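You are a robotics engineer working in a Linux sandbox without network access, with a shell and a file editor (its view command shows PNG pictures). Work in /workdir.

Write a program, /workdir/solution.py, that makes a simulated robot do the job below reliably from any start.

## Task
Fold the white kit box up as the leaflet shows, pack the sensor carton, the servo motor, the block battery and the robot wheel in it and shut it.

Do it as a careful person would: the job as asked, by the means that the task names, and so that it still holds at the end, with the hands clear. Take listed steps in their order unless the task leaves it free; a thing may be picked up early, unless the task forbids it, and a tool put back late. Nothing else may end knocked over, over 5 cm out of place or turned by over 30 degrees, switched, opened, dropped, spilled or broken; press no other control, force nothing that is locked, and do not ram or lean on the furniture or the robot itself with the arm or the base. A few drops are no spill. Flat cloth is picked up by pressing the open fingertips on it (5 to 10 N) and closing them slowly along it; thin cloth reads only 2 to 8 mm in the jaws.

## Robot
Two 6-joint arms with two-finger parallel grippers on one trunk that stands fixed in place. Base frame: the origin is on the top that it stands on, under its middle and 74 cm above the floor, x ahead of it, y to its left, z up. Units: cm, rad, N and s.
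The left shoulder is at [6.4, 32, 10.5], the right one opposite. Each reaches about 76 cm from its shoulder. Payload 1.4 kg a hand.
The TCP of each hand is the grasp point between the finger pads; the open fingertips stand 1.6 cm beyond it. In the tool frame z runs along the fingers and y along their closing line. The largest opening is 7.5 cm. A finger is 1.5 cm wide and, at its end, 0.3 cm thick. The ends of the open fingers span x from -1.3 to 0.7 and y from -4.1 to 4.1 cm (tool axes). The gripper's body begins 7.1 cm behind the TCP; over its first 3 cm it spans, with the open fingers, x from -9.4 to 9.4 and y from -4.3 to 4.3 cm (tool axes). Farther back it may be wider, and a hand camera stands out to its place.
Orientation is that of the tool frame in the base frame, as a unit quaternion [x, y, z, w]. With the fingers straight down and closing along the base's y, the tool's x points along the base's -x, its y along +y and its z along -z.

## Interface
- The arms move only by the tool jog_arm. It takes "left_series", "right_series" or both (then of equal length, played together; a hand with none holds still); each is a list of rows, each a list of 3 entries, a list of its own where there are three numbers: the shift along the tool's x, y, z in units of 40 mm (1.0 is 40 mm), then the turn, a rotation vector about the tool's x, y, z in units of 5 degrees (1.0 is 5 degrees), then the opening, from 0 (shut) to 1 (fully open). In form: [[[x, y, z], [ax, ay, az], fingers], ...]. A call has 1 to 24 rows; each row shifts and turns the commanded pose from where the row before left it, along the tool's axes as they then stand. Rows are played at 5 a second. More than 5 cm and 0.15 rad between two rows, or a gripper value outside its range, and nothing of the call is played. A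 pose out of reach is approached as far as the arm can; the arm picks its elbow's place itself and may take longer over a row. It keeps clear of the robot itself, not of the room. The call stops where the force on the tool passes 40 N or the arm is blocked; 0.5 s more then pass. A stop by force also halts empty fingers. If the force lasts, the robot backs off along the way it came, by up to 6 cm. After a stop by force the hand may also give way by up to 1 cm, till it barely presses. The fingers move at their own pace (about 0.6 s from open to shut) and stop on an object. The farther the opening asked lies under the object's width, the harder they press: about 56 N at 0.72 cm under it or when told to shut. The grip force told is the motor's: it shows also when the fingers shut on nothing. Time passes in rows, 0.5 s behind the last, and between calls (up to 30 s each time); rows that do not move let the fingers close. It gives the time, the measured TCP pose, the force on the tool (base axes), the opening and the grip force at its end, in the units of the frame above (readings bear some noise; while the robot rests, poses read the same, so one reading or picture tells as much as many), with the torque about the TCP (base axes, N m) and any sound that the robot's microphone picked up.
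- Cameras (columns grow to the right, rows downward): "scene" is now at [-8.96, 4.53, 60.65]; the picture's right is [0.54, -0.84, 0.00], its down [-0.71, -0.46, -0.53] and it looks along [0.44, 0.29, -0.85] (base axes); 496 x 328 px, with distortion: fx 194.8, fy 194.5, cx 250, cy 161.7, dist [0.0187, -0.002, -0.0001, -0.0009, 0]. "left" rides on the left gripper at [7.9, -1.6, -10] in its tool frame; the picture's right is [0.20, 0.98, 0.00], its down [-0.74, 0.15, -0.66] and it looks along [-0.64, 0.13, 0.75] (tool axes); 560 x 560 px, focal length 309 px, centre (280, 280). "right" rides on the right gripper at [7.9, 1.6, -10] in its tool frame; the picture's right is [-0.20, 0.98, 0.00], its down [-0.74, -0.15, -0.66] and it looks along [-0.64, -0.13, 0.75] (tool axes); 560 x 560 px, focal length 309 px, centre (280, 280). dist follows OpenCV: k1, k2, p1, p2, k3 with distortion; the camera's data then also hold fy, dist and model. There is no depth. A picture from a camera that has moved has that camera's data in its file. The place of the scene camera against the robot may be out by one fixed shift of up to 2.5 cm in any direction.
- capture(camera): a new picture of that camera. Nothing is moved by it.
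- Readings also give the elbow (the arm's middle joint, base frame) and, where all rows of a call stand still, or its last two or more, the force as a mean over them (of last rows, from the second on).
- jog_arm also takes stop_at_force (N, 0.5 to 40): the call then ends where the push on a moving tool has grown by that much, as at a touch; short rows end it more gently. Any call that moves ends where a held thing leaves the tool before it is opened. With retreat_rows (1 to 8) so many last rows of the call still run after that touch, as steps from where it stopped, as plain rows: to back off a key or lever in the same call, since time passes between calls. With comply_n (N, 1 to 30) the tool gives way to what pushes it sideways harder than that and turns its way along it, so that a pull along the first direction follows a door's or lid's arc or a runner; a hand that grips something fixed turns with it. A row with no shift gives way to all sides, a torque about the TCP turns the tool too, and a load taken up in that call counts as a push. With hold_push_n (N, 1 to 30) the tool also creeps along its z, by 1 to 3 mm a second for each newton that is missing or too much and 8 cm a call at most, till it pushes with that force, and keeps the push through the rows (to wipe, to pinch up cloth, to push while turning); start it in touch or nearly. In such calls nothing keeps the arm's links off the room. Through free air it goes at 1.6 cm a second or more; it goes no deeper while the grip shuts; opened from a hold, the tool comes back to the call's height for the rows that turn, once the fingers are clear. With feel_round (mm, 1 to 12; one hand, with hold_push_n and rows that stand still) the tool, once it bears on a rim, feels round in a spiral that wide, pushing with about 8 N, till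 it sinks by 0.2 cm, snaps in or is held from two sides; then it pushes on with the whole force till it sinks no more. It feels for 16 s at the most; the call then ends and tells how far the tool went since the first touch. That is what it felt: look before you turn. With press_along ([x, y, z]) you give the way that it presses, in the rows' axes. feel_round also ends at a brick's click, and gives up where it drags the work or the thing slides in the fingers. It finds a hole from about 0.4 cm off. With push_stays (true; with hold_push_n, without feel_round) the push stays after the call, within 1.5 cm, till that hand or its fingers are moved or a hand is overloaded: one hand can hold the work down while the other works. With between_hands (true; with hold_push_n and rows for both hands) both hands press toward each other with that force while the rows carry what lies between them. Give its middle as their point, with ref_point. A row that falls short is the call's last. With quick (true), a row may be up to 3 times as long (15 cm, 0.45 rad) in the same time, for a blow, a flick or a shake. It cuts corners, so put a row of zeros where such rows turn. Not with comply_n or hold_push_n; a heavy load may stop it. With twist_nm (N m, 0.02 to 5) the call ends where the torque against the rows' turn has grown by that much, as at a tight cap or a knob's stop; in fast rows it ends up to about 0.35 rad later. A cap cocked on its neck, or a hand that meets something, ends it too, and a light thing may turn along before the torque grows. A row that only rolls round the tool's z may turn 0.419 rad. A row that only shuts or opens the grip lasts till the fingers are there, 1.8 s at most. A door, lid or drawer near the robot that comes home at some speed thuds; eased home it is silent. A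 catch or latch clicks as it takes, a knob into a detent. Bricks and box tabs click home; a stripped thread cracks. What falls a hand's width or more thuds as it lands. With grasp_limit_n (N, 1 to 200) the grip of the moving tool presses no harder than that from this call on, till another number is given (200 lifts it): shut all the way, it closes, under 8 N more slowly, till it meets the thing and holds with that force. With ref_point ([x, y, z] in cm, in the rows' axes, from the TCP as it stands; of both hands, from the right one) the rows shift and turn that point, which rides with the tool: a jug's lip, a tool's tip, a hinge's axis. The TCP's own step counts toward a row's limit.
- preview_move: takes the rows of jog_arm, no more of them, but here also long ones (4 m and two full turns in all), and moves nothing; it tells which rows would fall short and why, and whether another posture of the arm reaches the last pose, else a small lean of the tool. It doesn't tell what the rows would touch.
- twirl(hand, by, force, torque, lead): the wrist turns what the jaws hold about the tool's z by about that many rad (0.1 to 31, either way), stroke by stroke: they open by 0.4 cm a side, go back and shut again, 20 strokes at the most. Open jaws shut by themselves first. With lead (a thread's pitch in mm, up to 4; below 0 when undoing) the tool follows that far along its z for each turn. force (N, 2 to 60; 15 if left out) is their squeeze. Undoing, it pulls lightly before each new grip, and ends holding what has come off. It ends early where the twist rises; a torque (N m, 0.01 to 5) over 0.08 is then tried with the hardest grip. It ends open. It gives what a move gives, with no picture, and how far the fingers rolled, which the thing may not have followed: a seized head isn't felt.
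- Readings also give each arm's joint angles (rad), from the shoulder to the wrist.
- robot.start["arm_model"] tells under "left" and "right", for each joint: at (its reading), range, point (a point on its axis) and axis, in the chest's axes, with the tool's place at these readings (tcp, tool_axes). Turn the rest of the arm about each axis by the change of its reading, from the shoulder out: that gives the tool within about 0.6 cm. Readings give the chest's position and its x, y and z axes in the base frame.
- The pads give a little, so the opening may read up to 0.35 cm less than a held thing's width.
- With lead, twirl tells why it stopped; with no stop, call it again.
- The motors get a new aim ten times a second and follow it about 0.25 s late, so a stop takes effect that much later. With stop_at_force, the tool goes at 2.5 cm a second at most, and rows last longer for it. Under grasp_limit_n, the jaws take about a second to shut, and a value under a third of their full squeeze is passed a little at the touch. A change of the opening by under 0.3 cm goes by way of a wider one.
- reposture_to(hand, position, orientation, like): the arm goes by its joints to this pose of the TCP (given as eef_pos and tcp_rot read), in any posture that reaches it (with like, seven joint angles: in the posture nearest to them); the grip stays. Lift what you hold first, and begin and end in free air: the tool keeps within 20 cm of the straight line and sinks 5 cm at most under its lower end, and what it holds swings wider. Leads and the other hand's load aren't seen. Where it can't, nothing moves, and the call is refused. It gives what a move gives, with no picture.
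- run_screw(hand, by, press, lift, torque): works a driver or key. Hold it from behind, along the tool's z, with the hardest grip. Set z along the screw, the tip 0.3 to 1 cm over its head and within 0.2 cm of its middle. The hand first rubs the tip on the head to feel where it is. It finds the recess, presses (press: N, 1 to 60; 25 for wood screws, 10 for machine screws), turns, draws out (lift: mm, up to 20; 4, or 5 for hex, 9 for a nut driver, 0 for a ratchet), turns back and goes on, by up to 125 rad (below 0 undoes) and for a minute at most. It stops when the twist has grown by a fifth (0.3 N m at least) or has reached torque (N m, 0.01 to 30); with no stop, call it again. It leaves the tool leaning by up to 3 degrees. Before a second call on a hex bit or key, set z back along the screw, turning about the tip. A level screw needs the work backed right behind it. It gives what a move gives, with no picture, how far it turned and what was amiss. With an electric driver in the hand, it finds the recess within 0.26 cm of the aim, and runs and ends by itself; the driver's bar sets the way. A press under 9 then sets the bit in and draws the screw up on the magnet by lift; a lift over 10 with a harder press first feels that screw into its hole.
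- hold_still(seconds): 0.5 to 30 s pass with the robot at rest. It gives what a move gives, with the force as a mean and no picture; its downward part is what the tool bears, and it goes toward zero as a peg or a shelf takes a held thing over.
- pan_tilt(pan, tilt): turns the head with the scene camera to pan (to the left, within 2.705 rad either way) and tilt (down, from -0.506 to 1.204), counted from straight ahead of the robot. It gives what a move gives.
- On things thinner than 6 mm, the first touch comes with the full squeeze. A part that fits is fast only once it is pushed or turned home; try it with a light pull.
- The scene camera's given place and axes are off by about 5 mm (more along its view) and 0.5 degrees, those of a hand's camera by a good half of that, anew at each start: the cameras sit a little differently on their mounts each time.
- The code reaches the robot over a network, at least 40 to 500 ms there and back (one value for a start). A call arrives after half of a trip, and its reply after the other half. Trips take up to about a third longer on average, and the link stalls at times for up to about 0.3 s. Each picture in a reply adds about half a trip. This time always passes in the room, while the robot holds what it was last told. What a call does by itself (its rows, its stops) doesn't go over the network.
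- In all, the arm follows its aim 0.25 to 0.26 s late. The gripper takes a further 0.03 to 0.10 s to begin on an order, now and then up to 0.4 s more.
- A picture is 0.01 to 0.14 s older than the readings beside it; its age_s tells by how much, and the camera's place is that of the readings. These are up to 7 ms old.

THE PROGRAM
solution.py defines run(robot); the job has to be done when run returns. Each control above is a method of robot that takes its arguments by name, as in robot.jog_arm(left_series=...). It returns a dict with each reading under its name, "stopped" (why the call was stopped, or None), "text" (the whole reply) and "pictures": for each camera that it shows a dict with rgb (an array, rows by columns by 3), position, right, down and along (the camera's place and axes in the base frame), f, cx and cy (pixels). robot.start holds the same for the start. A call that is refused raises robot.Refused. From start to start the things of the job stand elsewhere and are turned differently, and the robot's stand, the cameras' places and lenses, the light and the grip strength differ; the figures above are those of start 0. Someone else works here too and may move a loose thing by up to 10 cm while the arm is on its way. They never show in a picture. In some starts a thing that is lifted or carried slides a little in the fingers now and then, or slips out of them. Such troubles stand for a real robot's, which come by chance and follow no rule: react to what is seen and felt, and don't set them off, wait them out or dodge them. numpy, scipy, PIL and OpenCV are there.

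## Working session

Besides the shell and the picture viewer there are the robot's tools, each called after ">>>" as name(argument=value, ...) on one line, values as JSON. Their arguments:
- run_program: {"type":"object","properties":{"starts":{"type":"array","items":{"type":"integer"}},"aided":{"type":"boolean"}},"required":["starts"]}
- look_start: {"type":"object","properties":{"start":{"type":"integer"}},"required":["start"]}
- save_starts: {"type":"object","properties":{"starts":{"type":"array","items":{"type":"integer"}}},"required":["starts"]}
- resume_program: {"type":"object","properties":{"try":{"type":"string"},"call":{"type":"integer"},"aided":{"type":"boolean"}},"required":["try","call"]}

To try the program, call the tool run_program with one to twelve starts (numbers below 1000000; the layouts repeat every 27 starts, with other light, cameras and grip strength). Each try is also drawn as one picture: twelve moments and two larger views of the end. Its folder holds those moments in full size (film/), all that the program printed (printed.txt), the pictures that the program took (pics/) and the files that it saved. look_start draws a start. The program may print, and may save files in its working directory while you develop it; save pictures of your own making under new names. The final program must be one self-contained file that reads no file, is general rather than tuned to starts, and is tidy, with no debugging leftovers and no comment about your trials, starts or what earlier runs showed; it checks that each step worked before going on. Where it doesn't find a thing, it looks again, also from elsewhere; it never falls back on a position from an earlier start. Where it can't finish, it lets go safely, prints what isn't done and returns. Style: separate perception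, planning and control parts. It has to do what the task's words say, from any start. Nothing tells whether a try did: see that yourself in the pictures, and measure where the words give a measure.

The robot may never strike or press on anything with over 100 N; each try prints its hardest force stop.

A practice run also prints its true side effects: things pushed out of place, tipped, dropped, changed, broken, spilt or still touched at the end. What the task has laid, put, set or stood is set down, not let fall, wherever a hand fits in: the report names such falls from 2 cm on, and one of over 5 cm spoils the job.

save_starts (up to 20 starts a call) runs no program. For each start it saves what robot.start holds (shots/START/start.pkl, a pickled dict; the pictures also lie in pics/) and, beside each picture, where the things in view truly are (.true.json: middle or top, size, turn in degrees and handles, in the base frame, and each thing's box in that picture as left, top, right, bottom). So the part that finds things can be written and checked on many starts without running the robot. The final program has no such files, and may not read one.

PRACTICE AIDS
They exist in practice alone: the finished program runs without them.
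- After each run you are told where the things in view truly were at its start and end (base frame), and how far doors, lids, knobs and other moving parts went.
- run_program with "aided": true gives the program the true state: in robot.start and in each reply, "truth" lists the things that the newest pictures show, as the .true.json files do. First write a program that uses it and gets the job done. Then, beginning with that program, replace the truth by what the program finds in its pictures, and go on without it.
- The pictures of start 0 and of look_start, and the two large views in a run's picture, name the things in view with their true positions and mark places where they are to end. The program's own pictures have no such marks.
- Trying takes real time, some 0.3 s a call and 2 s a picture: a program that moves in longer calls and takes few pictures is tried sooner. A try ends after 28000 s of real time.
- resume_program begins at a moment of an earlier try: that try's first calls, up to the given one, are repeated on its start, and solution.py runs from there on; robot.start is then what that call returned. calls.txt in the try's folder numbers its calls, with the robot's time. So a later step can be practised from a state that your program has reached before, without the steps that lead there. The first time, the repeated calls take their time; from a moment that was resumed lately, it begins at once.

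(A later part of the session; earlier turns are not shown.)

View /workdir/view/m.png

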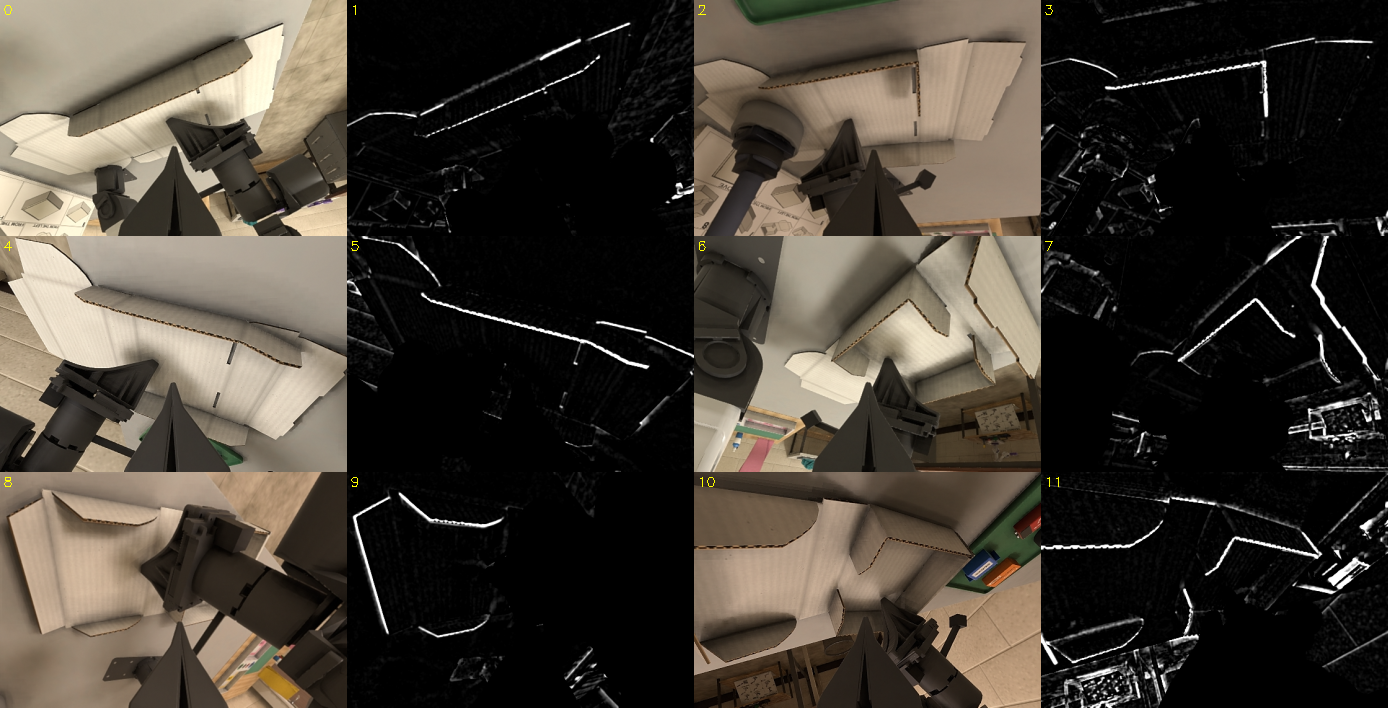

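```bash
cd /workdir; python3 - <<'E'
import sys; sys.path.insert(0,'/workdir/tools')
from ed import *
f='src/b_track.py'
sub(f,"""        self.darkens = (cut_shows | ((R[:, 2, 2] > 0.95) & (middle[:, 2] < 1)))[keep]
""","""        self.darkens = (cut_shows | ((R[:, 2, 2] > 0.95) & (middle[:, 2] < 1)))[keep]
        self.cut_pixels, self.cut = (values[keep] for values in cut_faces(view, eye, axes, middle, outward))
""")
sub(f,"class Edges:",'''def cut_faces(view, eye, axes, middle, outward):
    """Where the brown faces of cut edges show in the picture, and how well, from 0 to 1."""
    local = (middle - eye) @ axes
    pixels, width = view.pixels(local), CARD * view.focal[0] * (unit(eye - middle) * outward).sum(-1) / np.maximum(local[..., 2], 4)
    return pixels, np.clip(width / 1.5 - 0.3, 0, 1) * view.sees(pixels) * (local[..., 2] > 4)


def brown_lines(view):
    """A picture of the cut edges, which show as thin lines darker and browner than what lies beside them."""
    colours, kernel = log_colours(view, 0.9), np.ones((11, 11), np.uint8)
    darker = cv2.morphologyEx(colours[..., 2], cv2.MORPH_BLACKHAT, kernel)
    browner = cv2.morphologyEx(cv2.GaussianBlur(colours[..., 0] - colours[..., 2], (0, 0), 0.8), cv2.MORPH_TOPHAT, kernel)
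    return np.clip(np.minimum(darker / 0.3, browner / 0.13) - 0.15, 0, 1) * (view.hidden == 0)


class Edges:''')
sub(f,"def edge_samples(",'''def nearest(image, pixels):
    i = np.clip(pixels + 0.5, 0, np.array(image.shape[1::-1]) - 1).astype(int)
    return image[i[..., 1], i[..., 0]]


def log_colours(view, blur):
    return cv2.GaussianBlur(np.log(view.rgb.astype(np.float32) + 8), (0, 0), blur)


def edge_samples(''')
sub(f,"""        i = np.clip(pixels, 0, self.size - 1).astype(int)
        return inside & (self.hidden[i[..., 1], i[..., 0]] == 0)""","""        return inside & (nearest(self.hidden, pixels) == 0)""")
cut('src/b_zscene.py',"def log_colours","def coloured","")
sub('src/b_zscene.py',"""    i = np.clip(pixels + 0.5, 0, view.size - 1).astype(int)
    values = image[i[..., 1], i[..., 0]]
""","""    values = nearest(image, pixels)
""")
cut(f,"class EdgeFit:","class Estimate:",'''# The hinges whose angles are sought together.
HINGE_GROUPS = [FRONT_PARTS, ('back wall', 'lid')] + [(name,) for name in WALLS + FRONT_EARS + BACK_EARS + LID_EDGES]

Fit = collections.namedtuple('Fit', 'x angles covariance edges weight support score')


class EdgeFit:
    """Fits the camera's pose in the box frame and some hinge angles to the card's edges in a picture."""

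    SURPRISE = 9  # how much better angles that were not expected have to match

    def __init__(self, view, eye, axes, angles, hinges, covariance):
        self.view, self.eye, self.axes, self.angles, self.hinges = view, eye, axes, angles, hinges
        self.prior, self.prior_weight = covariance, np.linalg.inv(covariance)
        self.image = np.log(view.rgb[..., 2].astype(np.float32) + 25)
        self.sharp, self.brown = cv2.GaussianBlur(self.image, (0, 0), 0.8), brown_lines(view)
        self.to_brown = cv2.distanceTransform((self.brown < 0.5).astype(np.uint8), cv2.DIST_L2, 3)
        self.rng = np.random.default_rng(0)

    def state(self, x):
        angles = {**self.angles, **{name: self.angles.get(name, 0) + a for name, a in zip(self.hinges, x[6:])}}
        return self.eye + x[:3], from_rotvec(x[3:6]) @ self.axes, angles

    def edges(self, x):
        eye, axes, angles = self.state(x)
        edges = Edges(self.view, eye, axes, angles)
        return edges, edges.shifts(eye, self.hinges)

    def near_brown(self, pixels, reach):
        return np.exp(-0.5 * (nearest(self.to_brown, pixels) / reach) ** 2)

    def search(self, x, covariance, blur, count, keep):
        """The best few of many random guesses, judged on a blurred picture."""
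        edges, shifts = self.edges(x)
        pick = self.rng.permutation(len(edges.pixels))[:160]
        soft = cv2.GaussianBlur(self.image, (0, 0), blur)
        slope = np.dstack([cv2.Sobel(soft, cv2.CV_32F, 1, 0), cv2.Sobel(soft, cv2.CV_32F, 0, 1)]) * blur / 8
        slope[self.view.hidden > 0] = 0
        slope[[0, -1]], slope[:, [0, -1]] = 0, 0
        steps = self.rng.standard_normal((count, len(x))) @ np.linalg.cholesky(covariance).T
        steps[0] = 0
        moved = (steps @ shifts[pick].reshape(-1, len(x)).T).reshape(count, -1, 2)
        fall = -(nearest(slope, edges.pixels[pick] + moved) * edges.normals[pick]).sum(-1)
        score = np.tanh(np.where(edges.darkens[pick], fall, abs(fall) / 2) / 0.05) @ (1 - edges.cut[pick])
        score += 2 * self.near_brown(edges.cut_pixels[pick] + moved, blur) @ edges.cut[pick]
        score -= 0.3 * (((x + steps) @ self.prior_weight) * (x + steps)).sum(1)
        return x + steps[distinct(score, moved, 2 * blur, keep)]

    def refine(self, x, reaches=(8, 6, 4, 3, 2)):
        """Draws each edge to the nearest step in the picture, in ever shorter reaches."""
        for reach in reaches:
            edges, shifts = self.edges(x)
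            offsets = np.arange(-reach - 1, reach + 1.01, 0.5)
            across = edges.normals[:, None] * offsets[:, None]
            values = sample(self.sharp, edges.pixels[:, None] + across)
            fall = values[:, :-2] - values[:, 2:]
            fall = np.where(edges.darkens[:, None], fall, abs(fall))
            trust = 1 - 0.8 * edges.cut[:, None] * (1 - self.near_brown(edges.cut_pixels[:, None] + across[:, 1:-1], 1.5))
            best = (trust * np.minimum(fall, 0.12 + fall / 8) * np.exp(-0.5 * (offsets[1:-1] / reach) ** 2))[:, 1:-1].argmax(1) + 1
            rows = np.arange(len(best))
            before, peak, after = (fall[rows, best + k] for k in (-1, 0, 1))
            found = offsets[best + 1] + 0.25 * np.clip((after - before) / (2 * peak - before - after + 1e-6), -2, 2)
            strength = np.clip((peak - 0.015) / 0.03, 0, 1) * trust[rows, best]
            J = np.einsum('ni,nik->nk', edges.normals, shifts)
            step = np.zeros(len(x))
            for _ in range(5):
                weight = strength * (0.3 + 0.7 * edges.darkens) / (1 + ((found - J @ step) / (0.3 * reach)) ** 2) / max(1.5, reach / 3) ** 2
                information = J.T @ (J * weight[:, None]) + self.prior_weight
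                step = np.linalg.solve(information, J.T @ (weight * found) - self.prior_weight @ x)
            x = x + step
        weight = np.maximum(edges.cut, 0.4 * edges.darkens)
        matched = np.where(edges.cut > 0.4, self.near_brown(edges.cut_pixels + shifts @ step, 1.2), (abs(found - J @ step) < 1.0) & (strength > 0.4))
        score = weight @ (2 * matched - 0.8) + 0.2 * matched[~edges.darkens].sum() - 0.5 * x @ self.prior_weight @ x
        return Fit(x, self.state(x)[2], np.linalg.inv(information), edges, weight.sum(), weight @ matched / (weight.sum() + 1e-9), score)

    def rivals(self, fit, group):
        """Other angles for a group of hinges, anywhere in their range, at which their edges would lie on brown lines."""
        eye, axes, angles = self.state(fit.x)
        now = np.array([angles[name] for name in group])
        tried = np.vstack([now, self.rng.uniform(-3, 125 if len(group) == 1 else 100, ((120, 1200, 5000)[len(group) - 1], len(group)))])
        placed, faces = {PANELS[group[0]].parent: placement(PANELS[group[0]].parent, angles)}, []
        for i in CARRIED[group[0]]:
            name, panel = list(PANELS.items())[i]
            (R, t), S = placed[panel.parent], turn(panel.axis, np.radians(tried[:, group.index(name)] if name in group else angles[name]))
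            placed[name] = R, t = R @ S, t + np.einsum('...ij,...j->...i', R, panel.pivot - S @ panel.pivot)
            points, outward = (values[EDGE_PANEL == i][::2] @ np.swapaxes(R, 1, 2) for values in (EDGE_POINT, EDGE_OUTWARD))
            faces.append(cut_faces(self.view, eye, axes, points + t[:, None], outward))
        pixels, cut = (np.concatenate(parts, 1) for parts in zip(*faces))
        score = (cut * (2 * self.near_brown(pixels, 2.5 + len(group) / 2) - 0.5)).sum(1)
        score[(abs(tried - now).max(1) < 5) | (score < max(2, 0.8 * score[0]))] = -np.inf
        return [dict(zip(group, tried[k])) for k in distinct(score, pixels, 8, len(group) + 1)]

    def refit(self, fit, angles):
        """The fit that comes of starting from these angles."""
        fitter, index = copy.copy(self), [6 + self.hinges.index(name) for name in angles]
        fitter.angles, fitter.prior, x = {**self.angles, **angles}, self.prior.copy(), fit.x.copy()
        fitter.prior[index, index], x[index] = 100, 0
        fitter.prior_weight = np.linalg.inv(fitter.prior)
        return fitter, fitter.refine(x, (5, 4, 3, 2))

    def solve(self):
        x = np.zeros(len(self.prior))
        edges, shifts = self.edges(x)
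        if len(edges.pixels) < 20:
            return None
        spread = np.sqrt(np.einsum('nik,kl,nil->n', shifts, self.prior, shifts).mean())
        starts, covariance = [x], self.prior * 1.5
        for blur, count in ((6, 8000), (3, 3000)):
            if spread > blur:
                starts = [y for start in starts for y in self.search(start, covariance, blur, count, 5 if len(starts) == 1 else 1)]
                J = shifts.reshape(-1, len(x))
                covariance = np.linalg.inv(self.prior_weight + 3 * J.T @ J / len(J) / (2 * blur) ** 2)
        fit = max((self.refine(start) for start in starts), key=lambda fit: fit.score)
        fitter, spreads = self, dict(zip(self.hinges, np.sqrt(np.diag(self.prior))[6:]))
        for group in [group for group in HINGE_GROUPS if group[0] in self.hinges]:
            for angles in fitter.rivals(fit, group):
                other_fitter, other = fitter.refit(fit, angles)
                surprise = min(sum(((other.angles[name] - self.angles[name]) / spreads[name]) ** 2 / 2 for name in group), self.SURPRISE)
                if other.score - 1 - surprise * (1 + (min(spreads[name] for name in group) < 2)) > fit.score:
                    fitter, fit = other_fitter, other
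        return fit


def distinct(score, pixels, apart, count):
    """The best few guesses whose pixels lie well apart."""
    chosen = []
    for k in np.argsort(-score)[:200]:
        if len(chosen) < count and np.isfinite(score[k]) and all(np.linalg.norm(pixels[k] - pixels[j], axis=1).mean() > apart for j in chosen):
            chosen.append(k)
    return chosen


''')
sub(f,"""        hinges = [name for name in HINGES if self.angle_spread[name] > 0]
        prior = np.diag(np.r_[self.PICTURE_SPREAD, [self.angle_spread[name] for name in hinges]] ** 2)""","""        hinges = [name for group in HINGE_GROUPS if any(self.angle_spread[name] for name in group) for name in group]
        prior = np.diag(np.r_[self.PICTURE_SPREAD, [max(self.angle_spread[name], 0.5) for name in hinges]] ** 2)""")
sub(f,"np.where(edges.darkens, 0.3, 0.1)[:, None]","np.maximum(0.3 * edges.cut, np.where(edges.darkens, 0.12, 0.03))[:, None]")
sub(f,"for name in wanted), edges.darkens.sum()","for name in wanted), np.maximum(edges.cut, 0.4 * edges.darkens).sum()")
cut(f,"    def fit_box(","def hide_own_hand",'''    def fit_box(self, view, hand, q):
        """Fits the box in a corrected picture and takes in what that tells: True if it matches, None if too little of it is in view."""
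        H, hinges, prior = self.prior(view, hand, q)
        fit = self.last_fit = EdgeFit(view, (view.position - self.origin) @ self.heading, self.heading.T @ view.axes, self.angles, hinges, prior).solve()
        if fit is None or fit.weight < 25:
            return None
        if fit.support < 0.6:
            return False
        gain = self.covariance @ H.T @ np.linalg.inv(prior[:6, :6])
        self.x = self.x + gain @ fit.x[:6]
        self.covariance = self.covariance - gain @ (prior[:6, :6] - fit.covariance[:6, :6]) @ gain.T
        self.angles = fit.angles
        for name, variance in zip(hinges, np.diag(fit.covariance)[6:]):
            self.angle_spread[name] = max(np.sqrt(variance), 0.7)
        return True


def hide_robot(view, arms):
    """Hides the mast, the feet and these balls of the arms."""
    for balls in [MAST, (np.array([shoulder(hand) * [1, 1, 0.4] for hand in HANDS]), [5.5] * 2), *arms]:
        view.hide_balls(*balls)


''')
sub('src/b_zscene.py',"MAST = np.linspace((0, 0, 0), (-16, 0, 52), 30), np.r_[4.5, 4.5, [2.0] * 28]\n","")
sub('src/a_geometry.py',"FULL_OPENING = 7.5\n","MAST = np.linspace((0, 0, 0), (-16, 0, 52), 30), np.r_[4.5, 4.5, [2.0] * 28]  # centres and radii of balls\nFULL_OPENING = 7.5\n")
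sub('tools/fits.py',"v.hide_balls(*arm_balls(OTHER[hand],q[OTHER[hand]],rd[OTHER[hand]+'_gripper_width']))","hide_robot(v,[arm_balls(OTHER[hand],q[OTHER[hand]],rd[OTHER[hand]+'_gripper_width'])])")
sub('tools/fits.py',"for n in wide if n in c['fresh']],time.time()-t","for n in HINGES if n in c['fresh'] and (n in wide or abs(E.angles[n]-A0[n])>5)],time.time()-t,E.last_fit and E.last_fit.support")
sub('tools/fits.py',"R=mp.Pool(2).map(one,range(len(C))); print(len(R),'fails',[k for k,ok,_,_ in R if not ok]","R=mp.Pool(2).map(one,[k for k in range(len(C)) if not(119<=k<=153 or 202<k<=207 or 247<k<=259)]); print(np.percentile([r[4] for r in R if r[1]],(2,10,50)),len(R),'fails',[(k,s and round(float(s),2)) for k,ok,_,_,s in R if not ok]")
sub('tools/fits.py',"for k,ok,rows,_ in R:","for k,ok,rows,*_ in R:")
E
time python3 tools/fits.py
```

```text
[0.62 0.72 0.91] 379 fails [(35, 0.43), (114, 0.5), (118, 0.45), (174, 0.45), (175, 0.45), (202, 0.18), (239, 0.49), (247, 0.17), (288, 0.97), (369, 0.49), (372, 0.48), (375, 0.44), (377, 0.35), (380, 0.39), (382, 0.46), (384, 0.4), (394, 0.57), (401, 0.5), (402, 0.57)] t 1.07
S   n180 med+0.6 mad0.7 unsure3 bad0: 
WT  n102 med+1.9 mad2.2 unsure85 bad7: #216 30>43(0) #281 30>25(2) #283 2>74(33) #286 -11>-5(7) #287 7>-2(31) #363 90>90(79) #392 30>23(2)
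IW  n112 med-2.1 mad2.8 unsure98 bad9: #113 65>53(73) #214 65>75(92) #216 65>59(92) #281 65>53(74) #283 74>34(76) #285 65>58(76) #363 90>90(100)
fe  n26 med-0.1 mad0.8 unsure0 bad0: 
be  n20 med-0.6 mad0.8 unsure0 bad0: 
FW  n37 med-0.4 mad0.7 unsure1 bad1: #329 55>88(52)
W   n24 med+0.6 mad1.2 unsure2 bad1: #364 21>17(0)
FL  n17 med-0.6 mad1.2 unsure1 bad0: 
BW  n22 med+0.2 mad0.4 unsure0 bad0: 
LID n7 med+0.1 mad0.6 unsure0 bad0: /tmp/libsrc.py:421: RuntimeWarning: overflow encountered in square
  return np.exp(-0.5 * (nearest(self.to_brown, pixels) / reach) ** 2)

real	3m36.884s
user	6m12.095s
sys	0m28.971s
```

```bash
cd /workdir; python3 - <<'E'
import sys; sys.path.insert(0,'/workdir/tools')
from ed import *
sub('src/b_track.py',"cv2.distanceTransform((self.brown < 0.5).astype(np.uint8), cv2.DIST_L2, 3)","np.minimum(cv2.distanceTransform((self.brown < 0.5).astype(np.uint8), cv2.DIST_L2, 3), 99)")
open('tools/showfit.py','w').write('''import sys; sys.path.insert(0,'/workdir/tools')
from fits import *
from mont import mont
C=cases(); ims=[]; ks=list(map(int,sys.argv[1:]))
for k in ks:
    E,v,hand,q=setup(C[k]); E.fit_box(v,hand,q); f=E.last_fit; im=v.rgb[...,::-1].copy(); b=brown_lines(v); im[b>.5]=(255,128,0); e=f.edges
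    for p,c,d in zip(e.cut_pixels,e.cut,e.darkens): cv2.circle(im,tuple(int(a) for a in p),1+int(c>.4),(0,0,255) if c>.4 else (0,255,255) if d else (0,255,0),-1)
    ims.append(im[:400]); print(k,C[k]['id'],' '.join('%s%.0f(%.0f)'%(SHORT[n],f.angles[n],a) for n,a in C[k]['T'].items() if abs(a-f.angles[n])>5))
mont(ims,'view/m.png',4,.62,[str(k) for k in ks])
''')
E
python3 tools/showfit.py 35 174 239 372 380 401 329 364
```

```text
35 ('040_start22', 82) 
174 ('041_start12', 334) 
239 ('041_start3', 112) 
372 ('041_start6', 467) BW40(0)
380 ('041_start6', 522) BW31(0)
401 ('043_start5', 120) 
329 ('041_start5', 467) FW88(52) WT31(-6) IW65(74) fe-89(110)
364 ('041_start6', 342) W-17(0)
```

View /workdir/view/m.png

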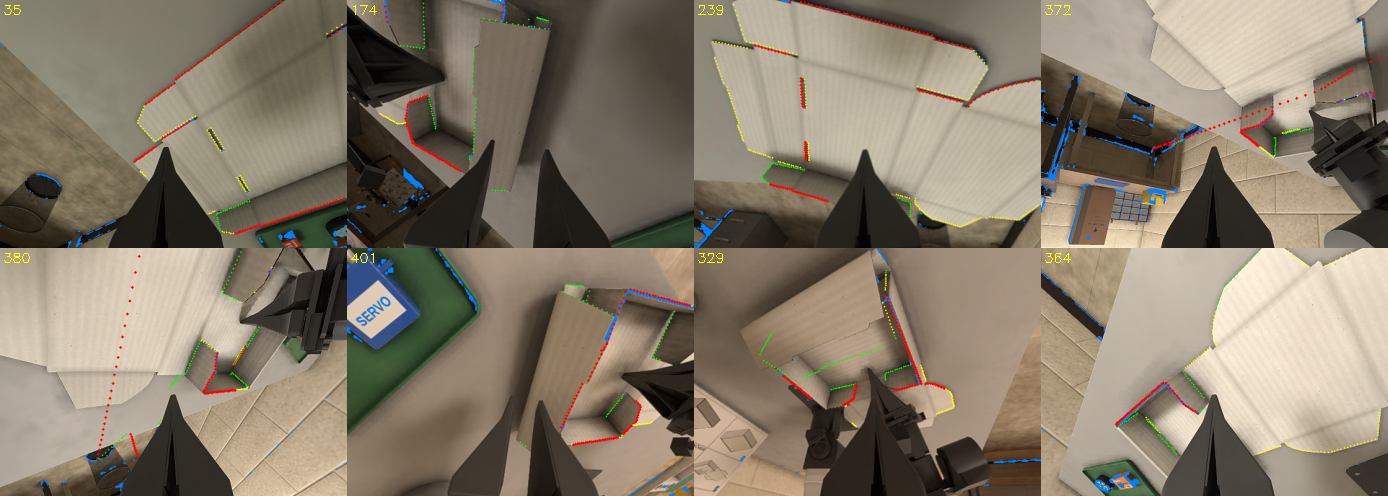

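```bash
cd /workdir; python3 - <<'E'
import sys; sys.path.insert(0,'/workdir/tools')
from ed import *
f='src/b_track.py'
sub(f,"EDGE_PANEL, EDGE_POINT, EDGE_OUTWARD = edge_samples()\n","""EDGE_PANEL, EDGE_POINT, EDGE_OUTWARD = edge_samples()
CREASES = [(name, PANELS[name].pivot + np.outer(np.arange(-7.2, 7.3, 0.45), Y)) for name in ('wall top', 'inner wall', 'lid', 'flap')]
""")
cut(f,"class Edges:","    def shift(self",'''def crease_outlines(eye, placed):
    """Where bent creases outline the card: panel indices, points, the ways out, and the ways along."""
    rows = []
    for (name, points), side in itertools.product(CREASES, (1, -1)):
        R, t = placed[name]
        if R[2, 2] < 0.99:
            points = points @ R.T + t
            rows.append(np.c_[[list(PANELS).index(name)] * len(points), points, side * unit(np.cross(points - eye, Y))])
    rows = np.vstack(rows + [np.zeros((0, 7))])
    points, ways = rows[:, 1:4], rows[:, 4:]
    inside, outside = np.split(covered(np.vstack([points + gap * ways + 3 * unit(points - eye) for gap in (-0.4, 0.3)]), eye, placed), 2)
    keep = inside & ~outside
    return rows[keep, 0].astype(int), (points + CARD / 2 * ways)[keep], ways[keep], np.tile(Y, (keep.sum(), 1))


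class Edges:
    """The edges of the card as a camera at this pose in the box frame should show them."""

    def __init__(self, view, eye, axes, angles):
        placed = fold(angles)
        R = np.array([placed[name][0] for name in PANELS])[EDGE_PANEL]
        t = np.array([placed[name][1] for name in PANELS])[EDGE_PANEL]
        middle = np.einsum('nij,nj->ni', R, EDGE_POINT) + t
        outward = np.einsum('nij,nj->ni', R, EDGE_OUTWARD)
        toward = unit(eye - middle)
        facing = (toward * R[:, :, 2]).sum(1)
        points = middle + R[:, :, 2] * np.sign(facing)[:, None] * CARD / 2
        cut_shows = (toward * outward).sum(1) > 0.15
        cuts = (EDGE_PANEL, points, outward, np.cross(R[:, :, 2], outward),
                cut_shows | ((R[:, 2, 2] > 0.95) & (middle[:, 2] < 1)), *cut_faces(view, eye, axes, middle, outward))
        creases = crease_outlines(eye, placed)
        creases += tuple(np.zeros((len(creases[0]), *values.shape[1:]), values.dtype) for values in cuts[4:])
        shows = ((abs(facing) > 0.12) | cut_shows) & ~covered(points, eye, placed)
        rows = [np.concatenate([a[shows], b]) for a, b in zip(cuts, creases)]
        local = (rows[1] - eye) @ axes
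        keep = view.sees(view.pixels(local)) & (local[:, 2] > 4)
        self.panel, self.points, outward, along, self.darkens, self.cut_pixels, self.cut = (values[keep] for values in rows)
        self.placed, self.view, self.axes, self.local = placed, view, axes, local[keep]
        self.pixels = view.pixels(self.local)
        normals = unit(self.shift(along)) @ [[0, 1], [-1, 0]]
        self.normals = normals * np.sign((self.shift(outward) * normals).sum(1))[:, None]
        self.weight = np.maximum(self.cut, np.where(self.darkens, 0.4, 0.25))

''')
cut(f,"        weight = np.maximum(edges.cut, 0.4 * edges.darkens)\n        matched","    def rivals",'''        stepped = (abs(found - J @ step) < 1.0) & (peak > 0.03)
        matched = np.maximum(stepped * (1 - 0.3 * edges.cut), (edges.cut > 0.2) * self.near_brown(edges.cut_pixels + shifts @ step, 1.2))
        score, weight = edges.weight @ (2 * matched - 0.8) - 0.5 * x @ self.prior_weight @ x, edges.weight.sum()
        return Fit(x, self.state(x)[2], np.linalg.inv(information), edges, weight, edges.weight @ matched / (weight + 1e-9), score)

''')
sub(f,"np.maximum(edges.cut, 0.4 * edges.darkens).sum()","edges.weight.sum()")
sub(f,"    def solve(self):\n","    def solve(self, hints):\n")
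sub(f,"""            for angles in fitter.rivals(fit, group):
""","""            hinted = [{name: hint[name] for name in group} for hint in hints if group[0] in hint and max(spreads[name] for name in group) > 2.5]
            for angles in [hint for hint in hinted if any(abs(hint[name] - fit.angles[name]) > 6 for name in group)] + fitter.rivals(fit, group):
""")
sub(f,"hinges, prior).solve()","hinges, prior).solve([self.former, SPRUNG])")
sub(f,"Fit = collections","SPRUNG = dict(zip(FRONT_PARTS, (50, 5, 76)))  # how the front rests once it has been rolled and has not caught\nFit = collections")
sub(f,"""        self.angle_spread = {name: 0.0 for name in HINGES}
""","""        self.former, self.angle_spread = dict(self.angles), dict(self.angles)
""")
sub(f,"""        self.angles[name], self.angle_spread[name] = angle, spread""","""        self.former[name], self.angles[name], self.angle_spread[name] = self.angles[name], angle, spread""")
sub(f,"np.where(edges.darkens, 0.12, 0.03)","np.where(edges.darkens, 0.12, 0.05)")
sub('tools/fits.py',"    return E,v,hand,q[hand]","    if 'former' not in c['E']: E.former.update({k:0. for k in ('back wall','lid')+LID_EDGES})\n    return E,v,hand,q[hand]")
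E
time python3 tools/fits.py
```

```text
[0.7  0.79 0.92] 379 fails [(202, 0.2), (247, 0.2), (288, 0.97)] t 1.41
S   n184 med+0.6 mad0.7 unsure3 bad0: 
WT  n109 med+1.5 mad2.3 unsure86 bad14: #62 30>11(37) #211 15>-2(15) #213 14>-2(14) #216 30>23(0) #281 30>32(2) #283 2>92(33) #286 -11>-2(7)
IW  n119 med-1.5 mad2.6 unsure103 bad13: #62 65>45(13) #117 65>57(74) #208 65>69(82) #214 65>78(92) #216 65>76(92) #281 65>51(74) #283 74>12(76)
fe  n26 med-0.1 mad0.8 unsure0 bad0: 
be  n20 med-0.6 mad0.8 unsure0 bad0: 
FW  n39 med-0.1 mad0.7 unsure0 bad0: 
W   n24 med+0.6 mad1.3 unsure2 bad0: 
FL  n17 med-1.1 mad1.3 unsure1 bad0: 
BW  n29 med+0.3 mad0.4 unsure0 bad0: 
LID n9 med+0.1 mad0.7 unsure0 bad0: 
real	4m47.899s
user	8m18.382s
sys	0m28.388s
```

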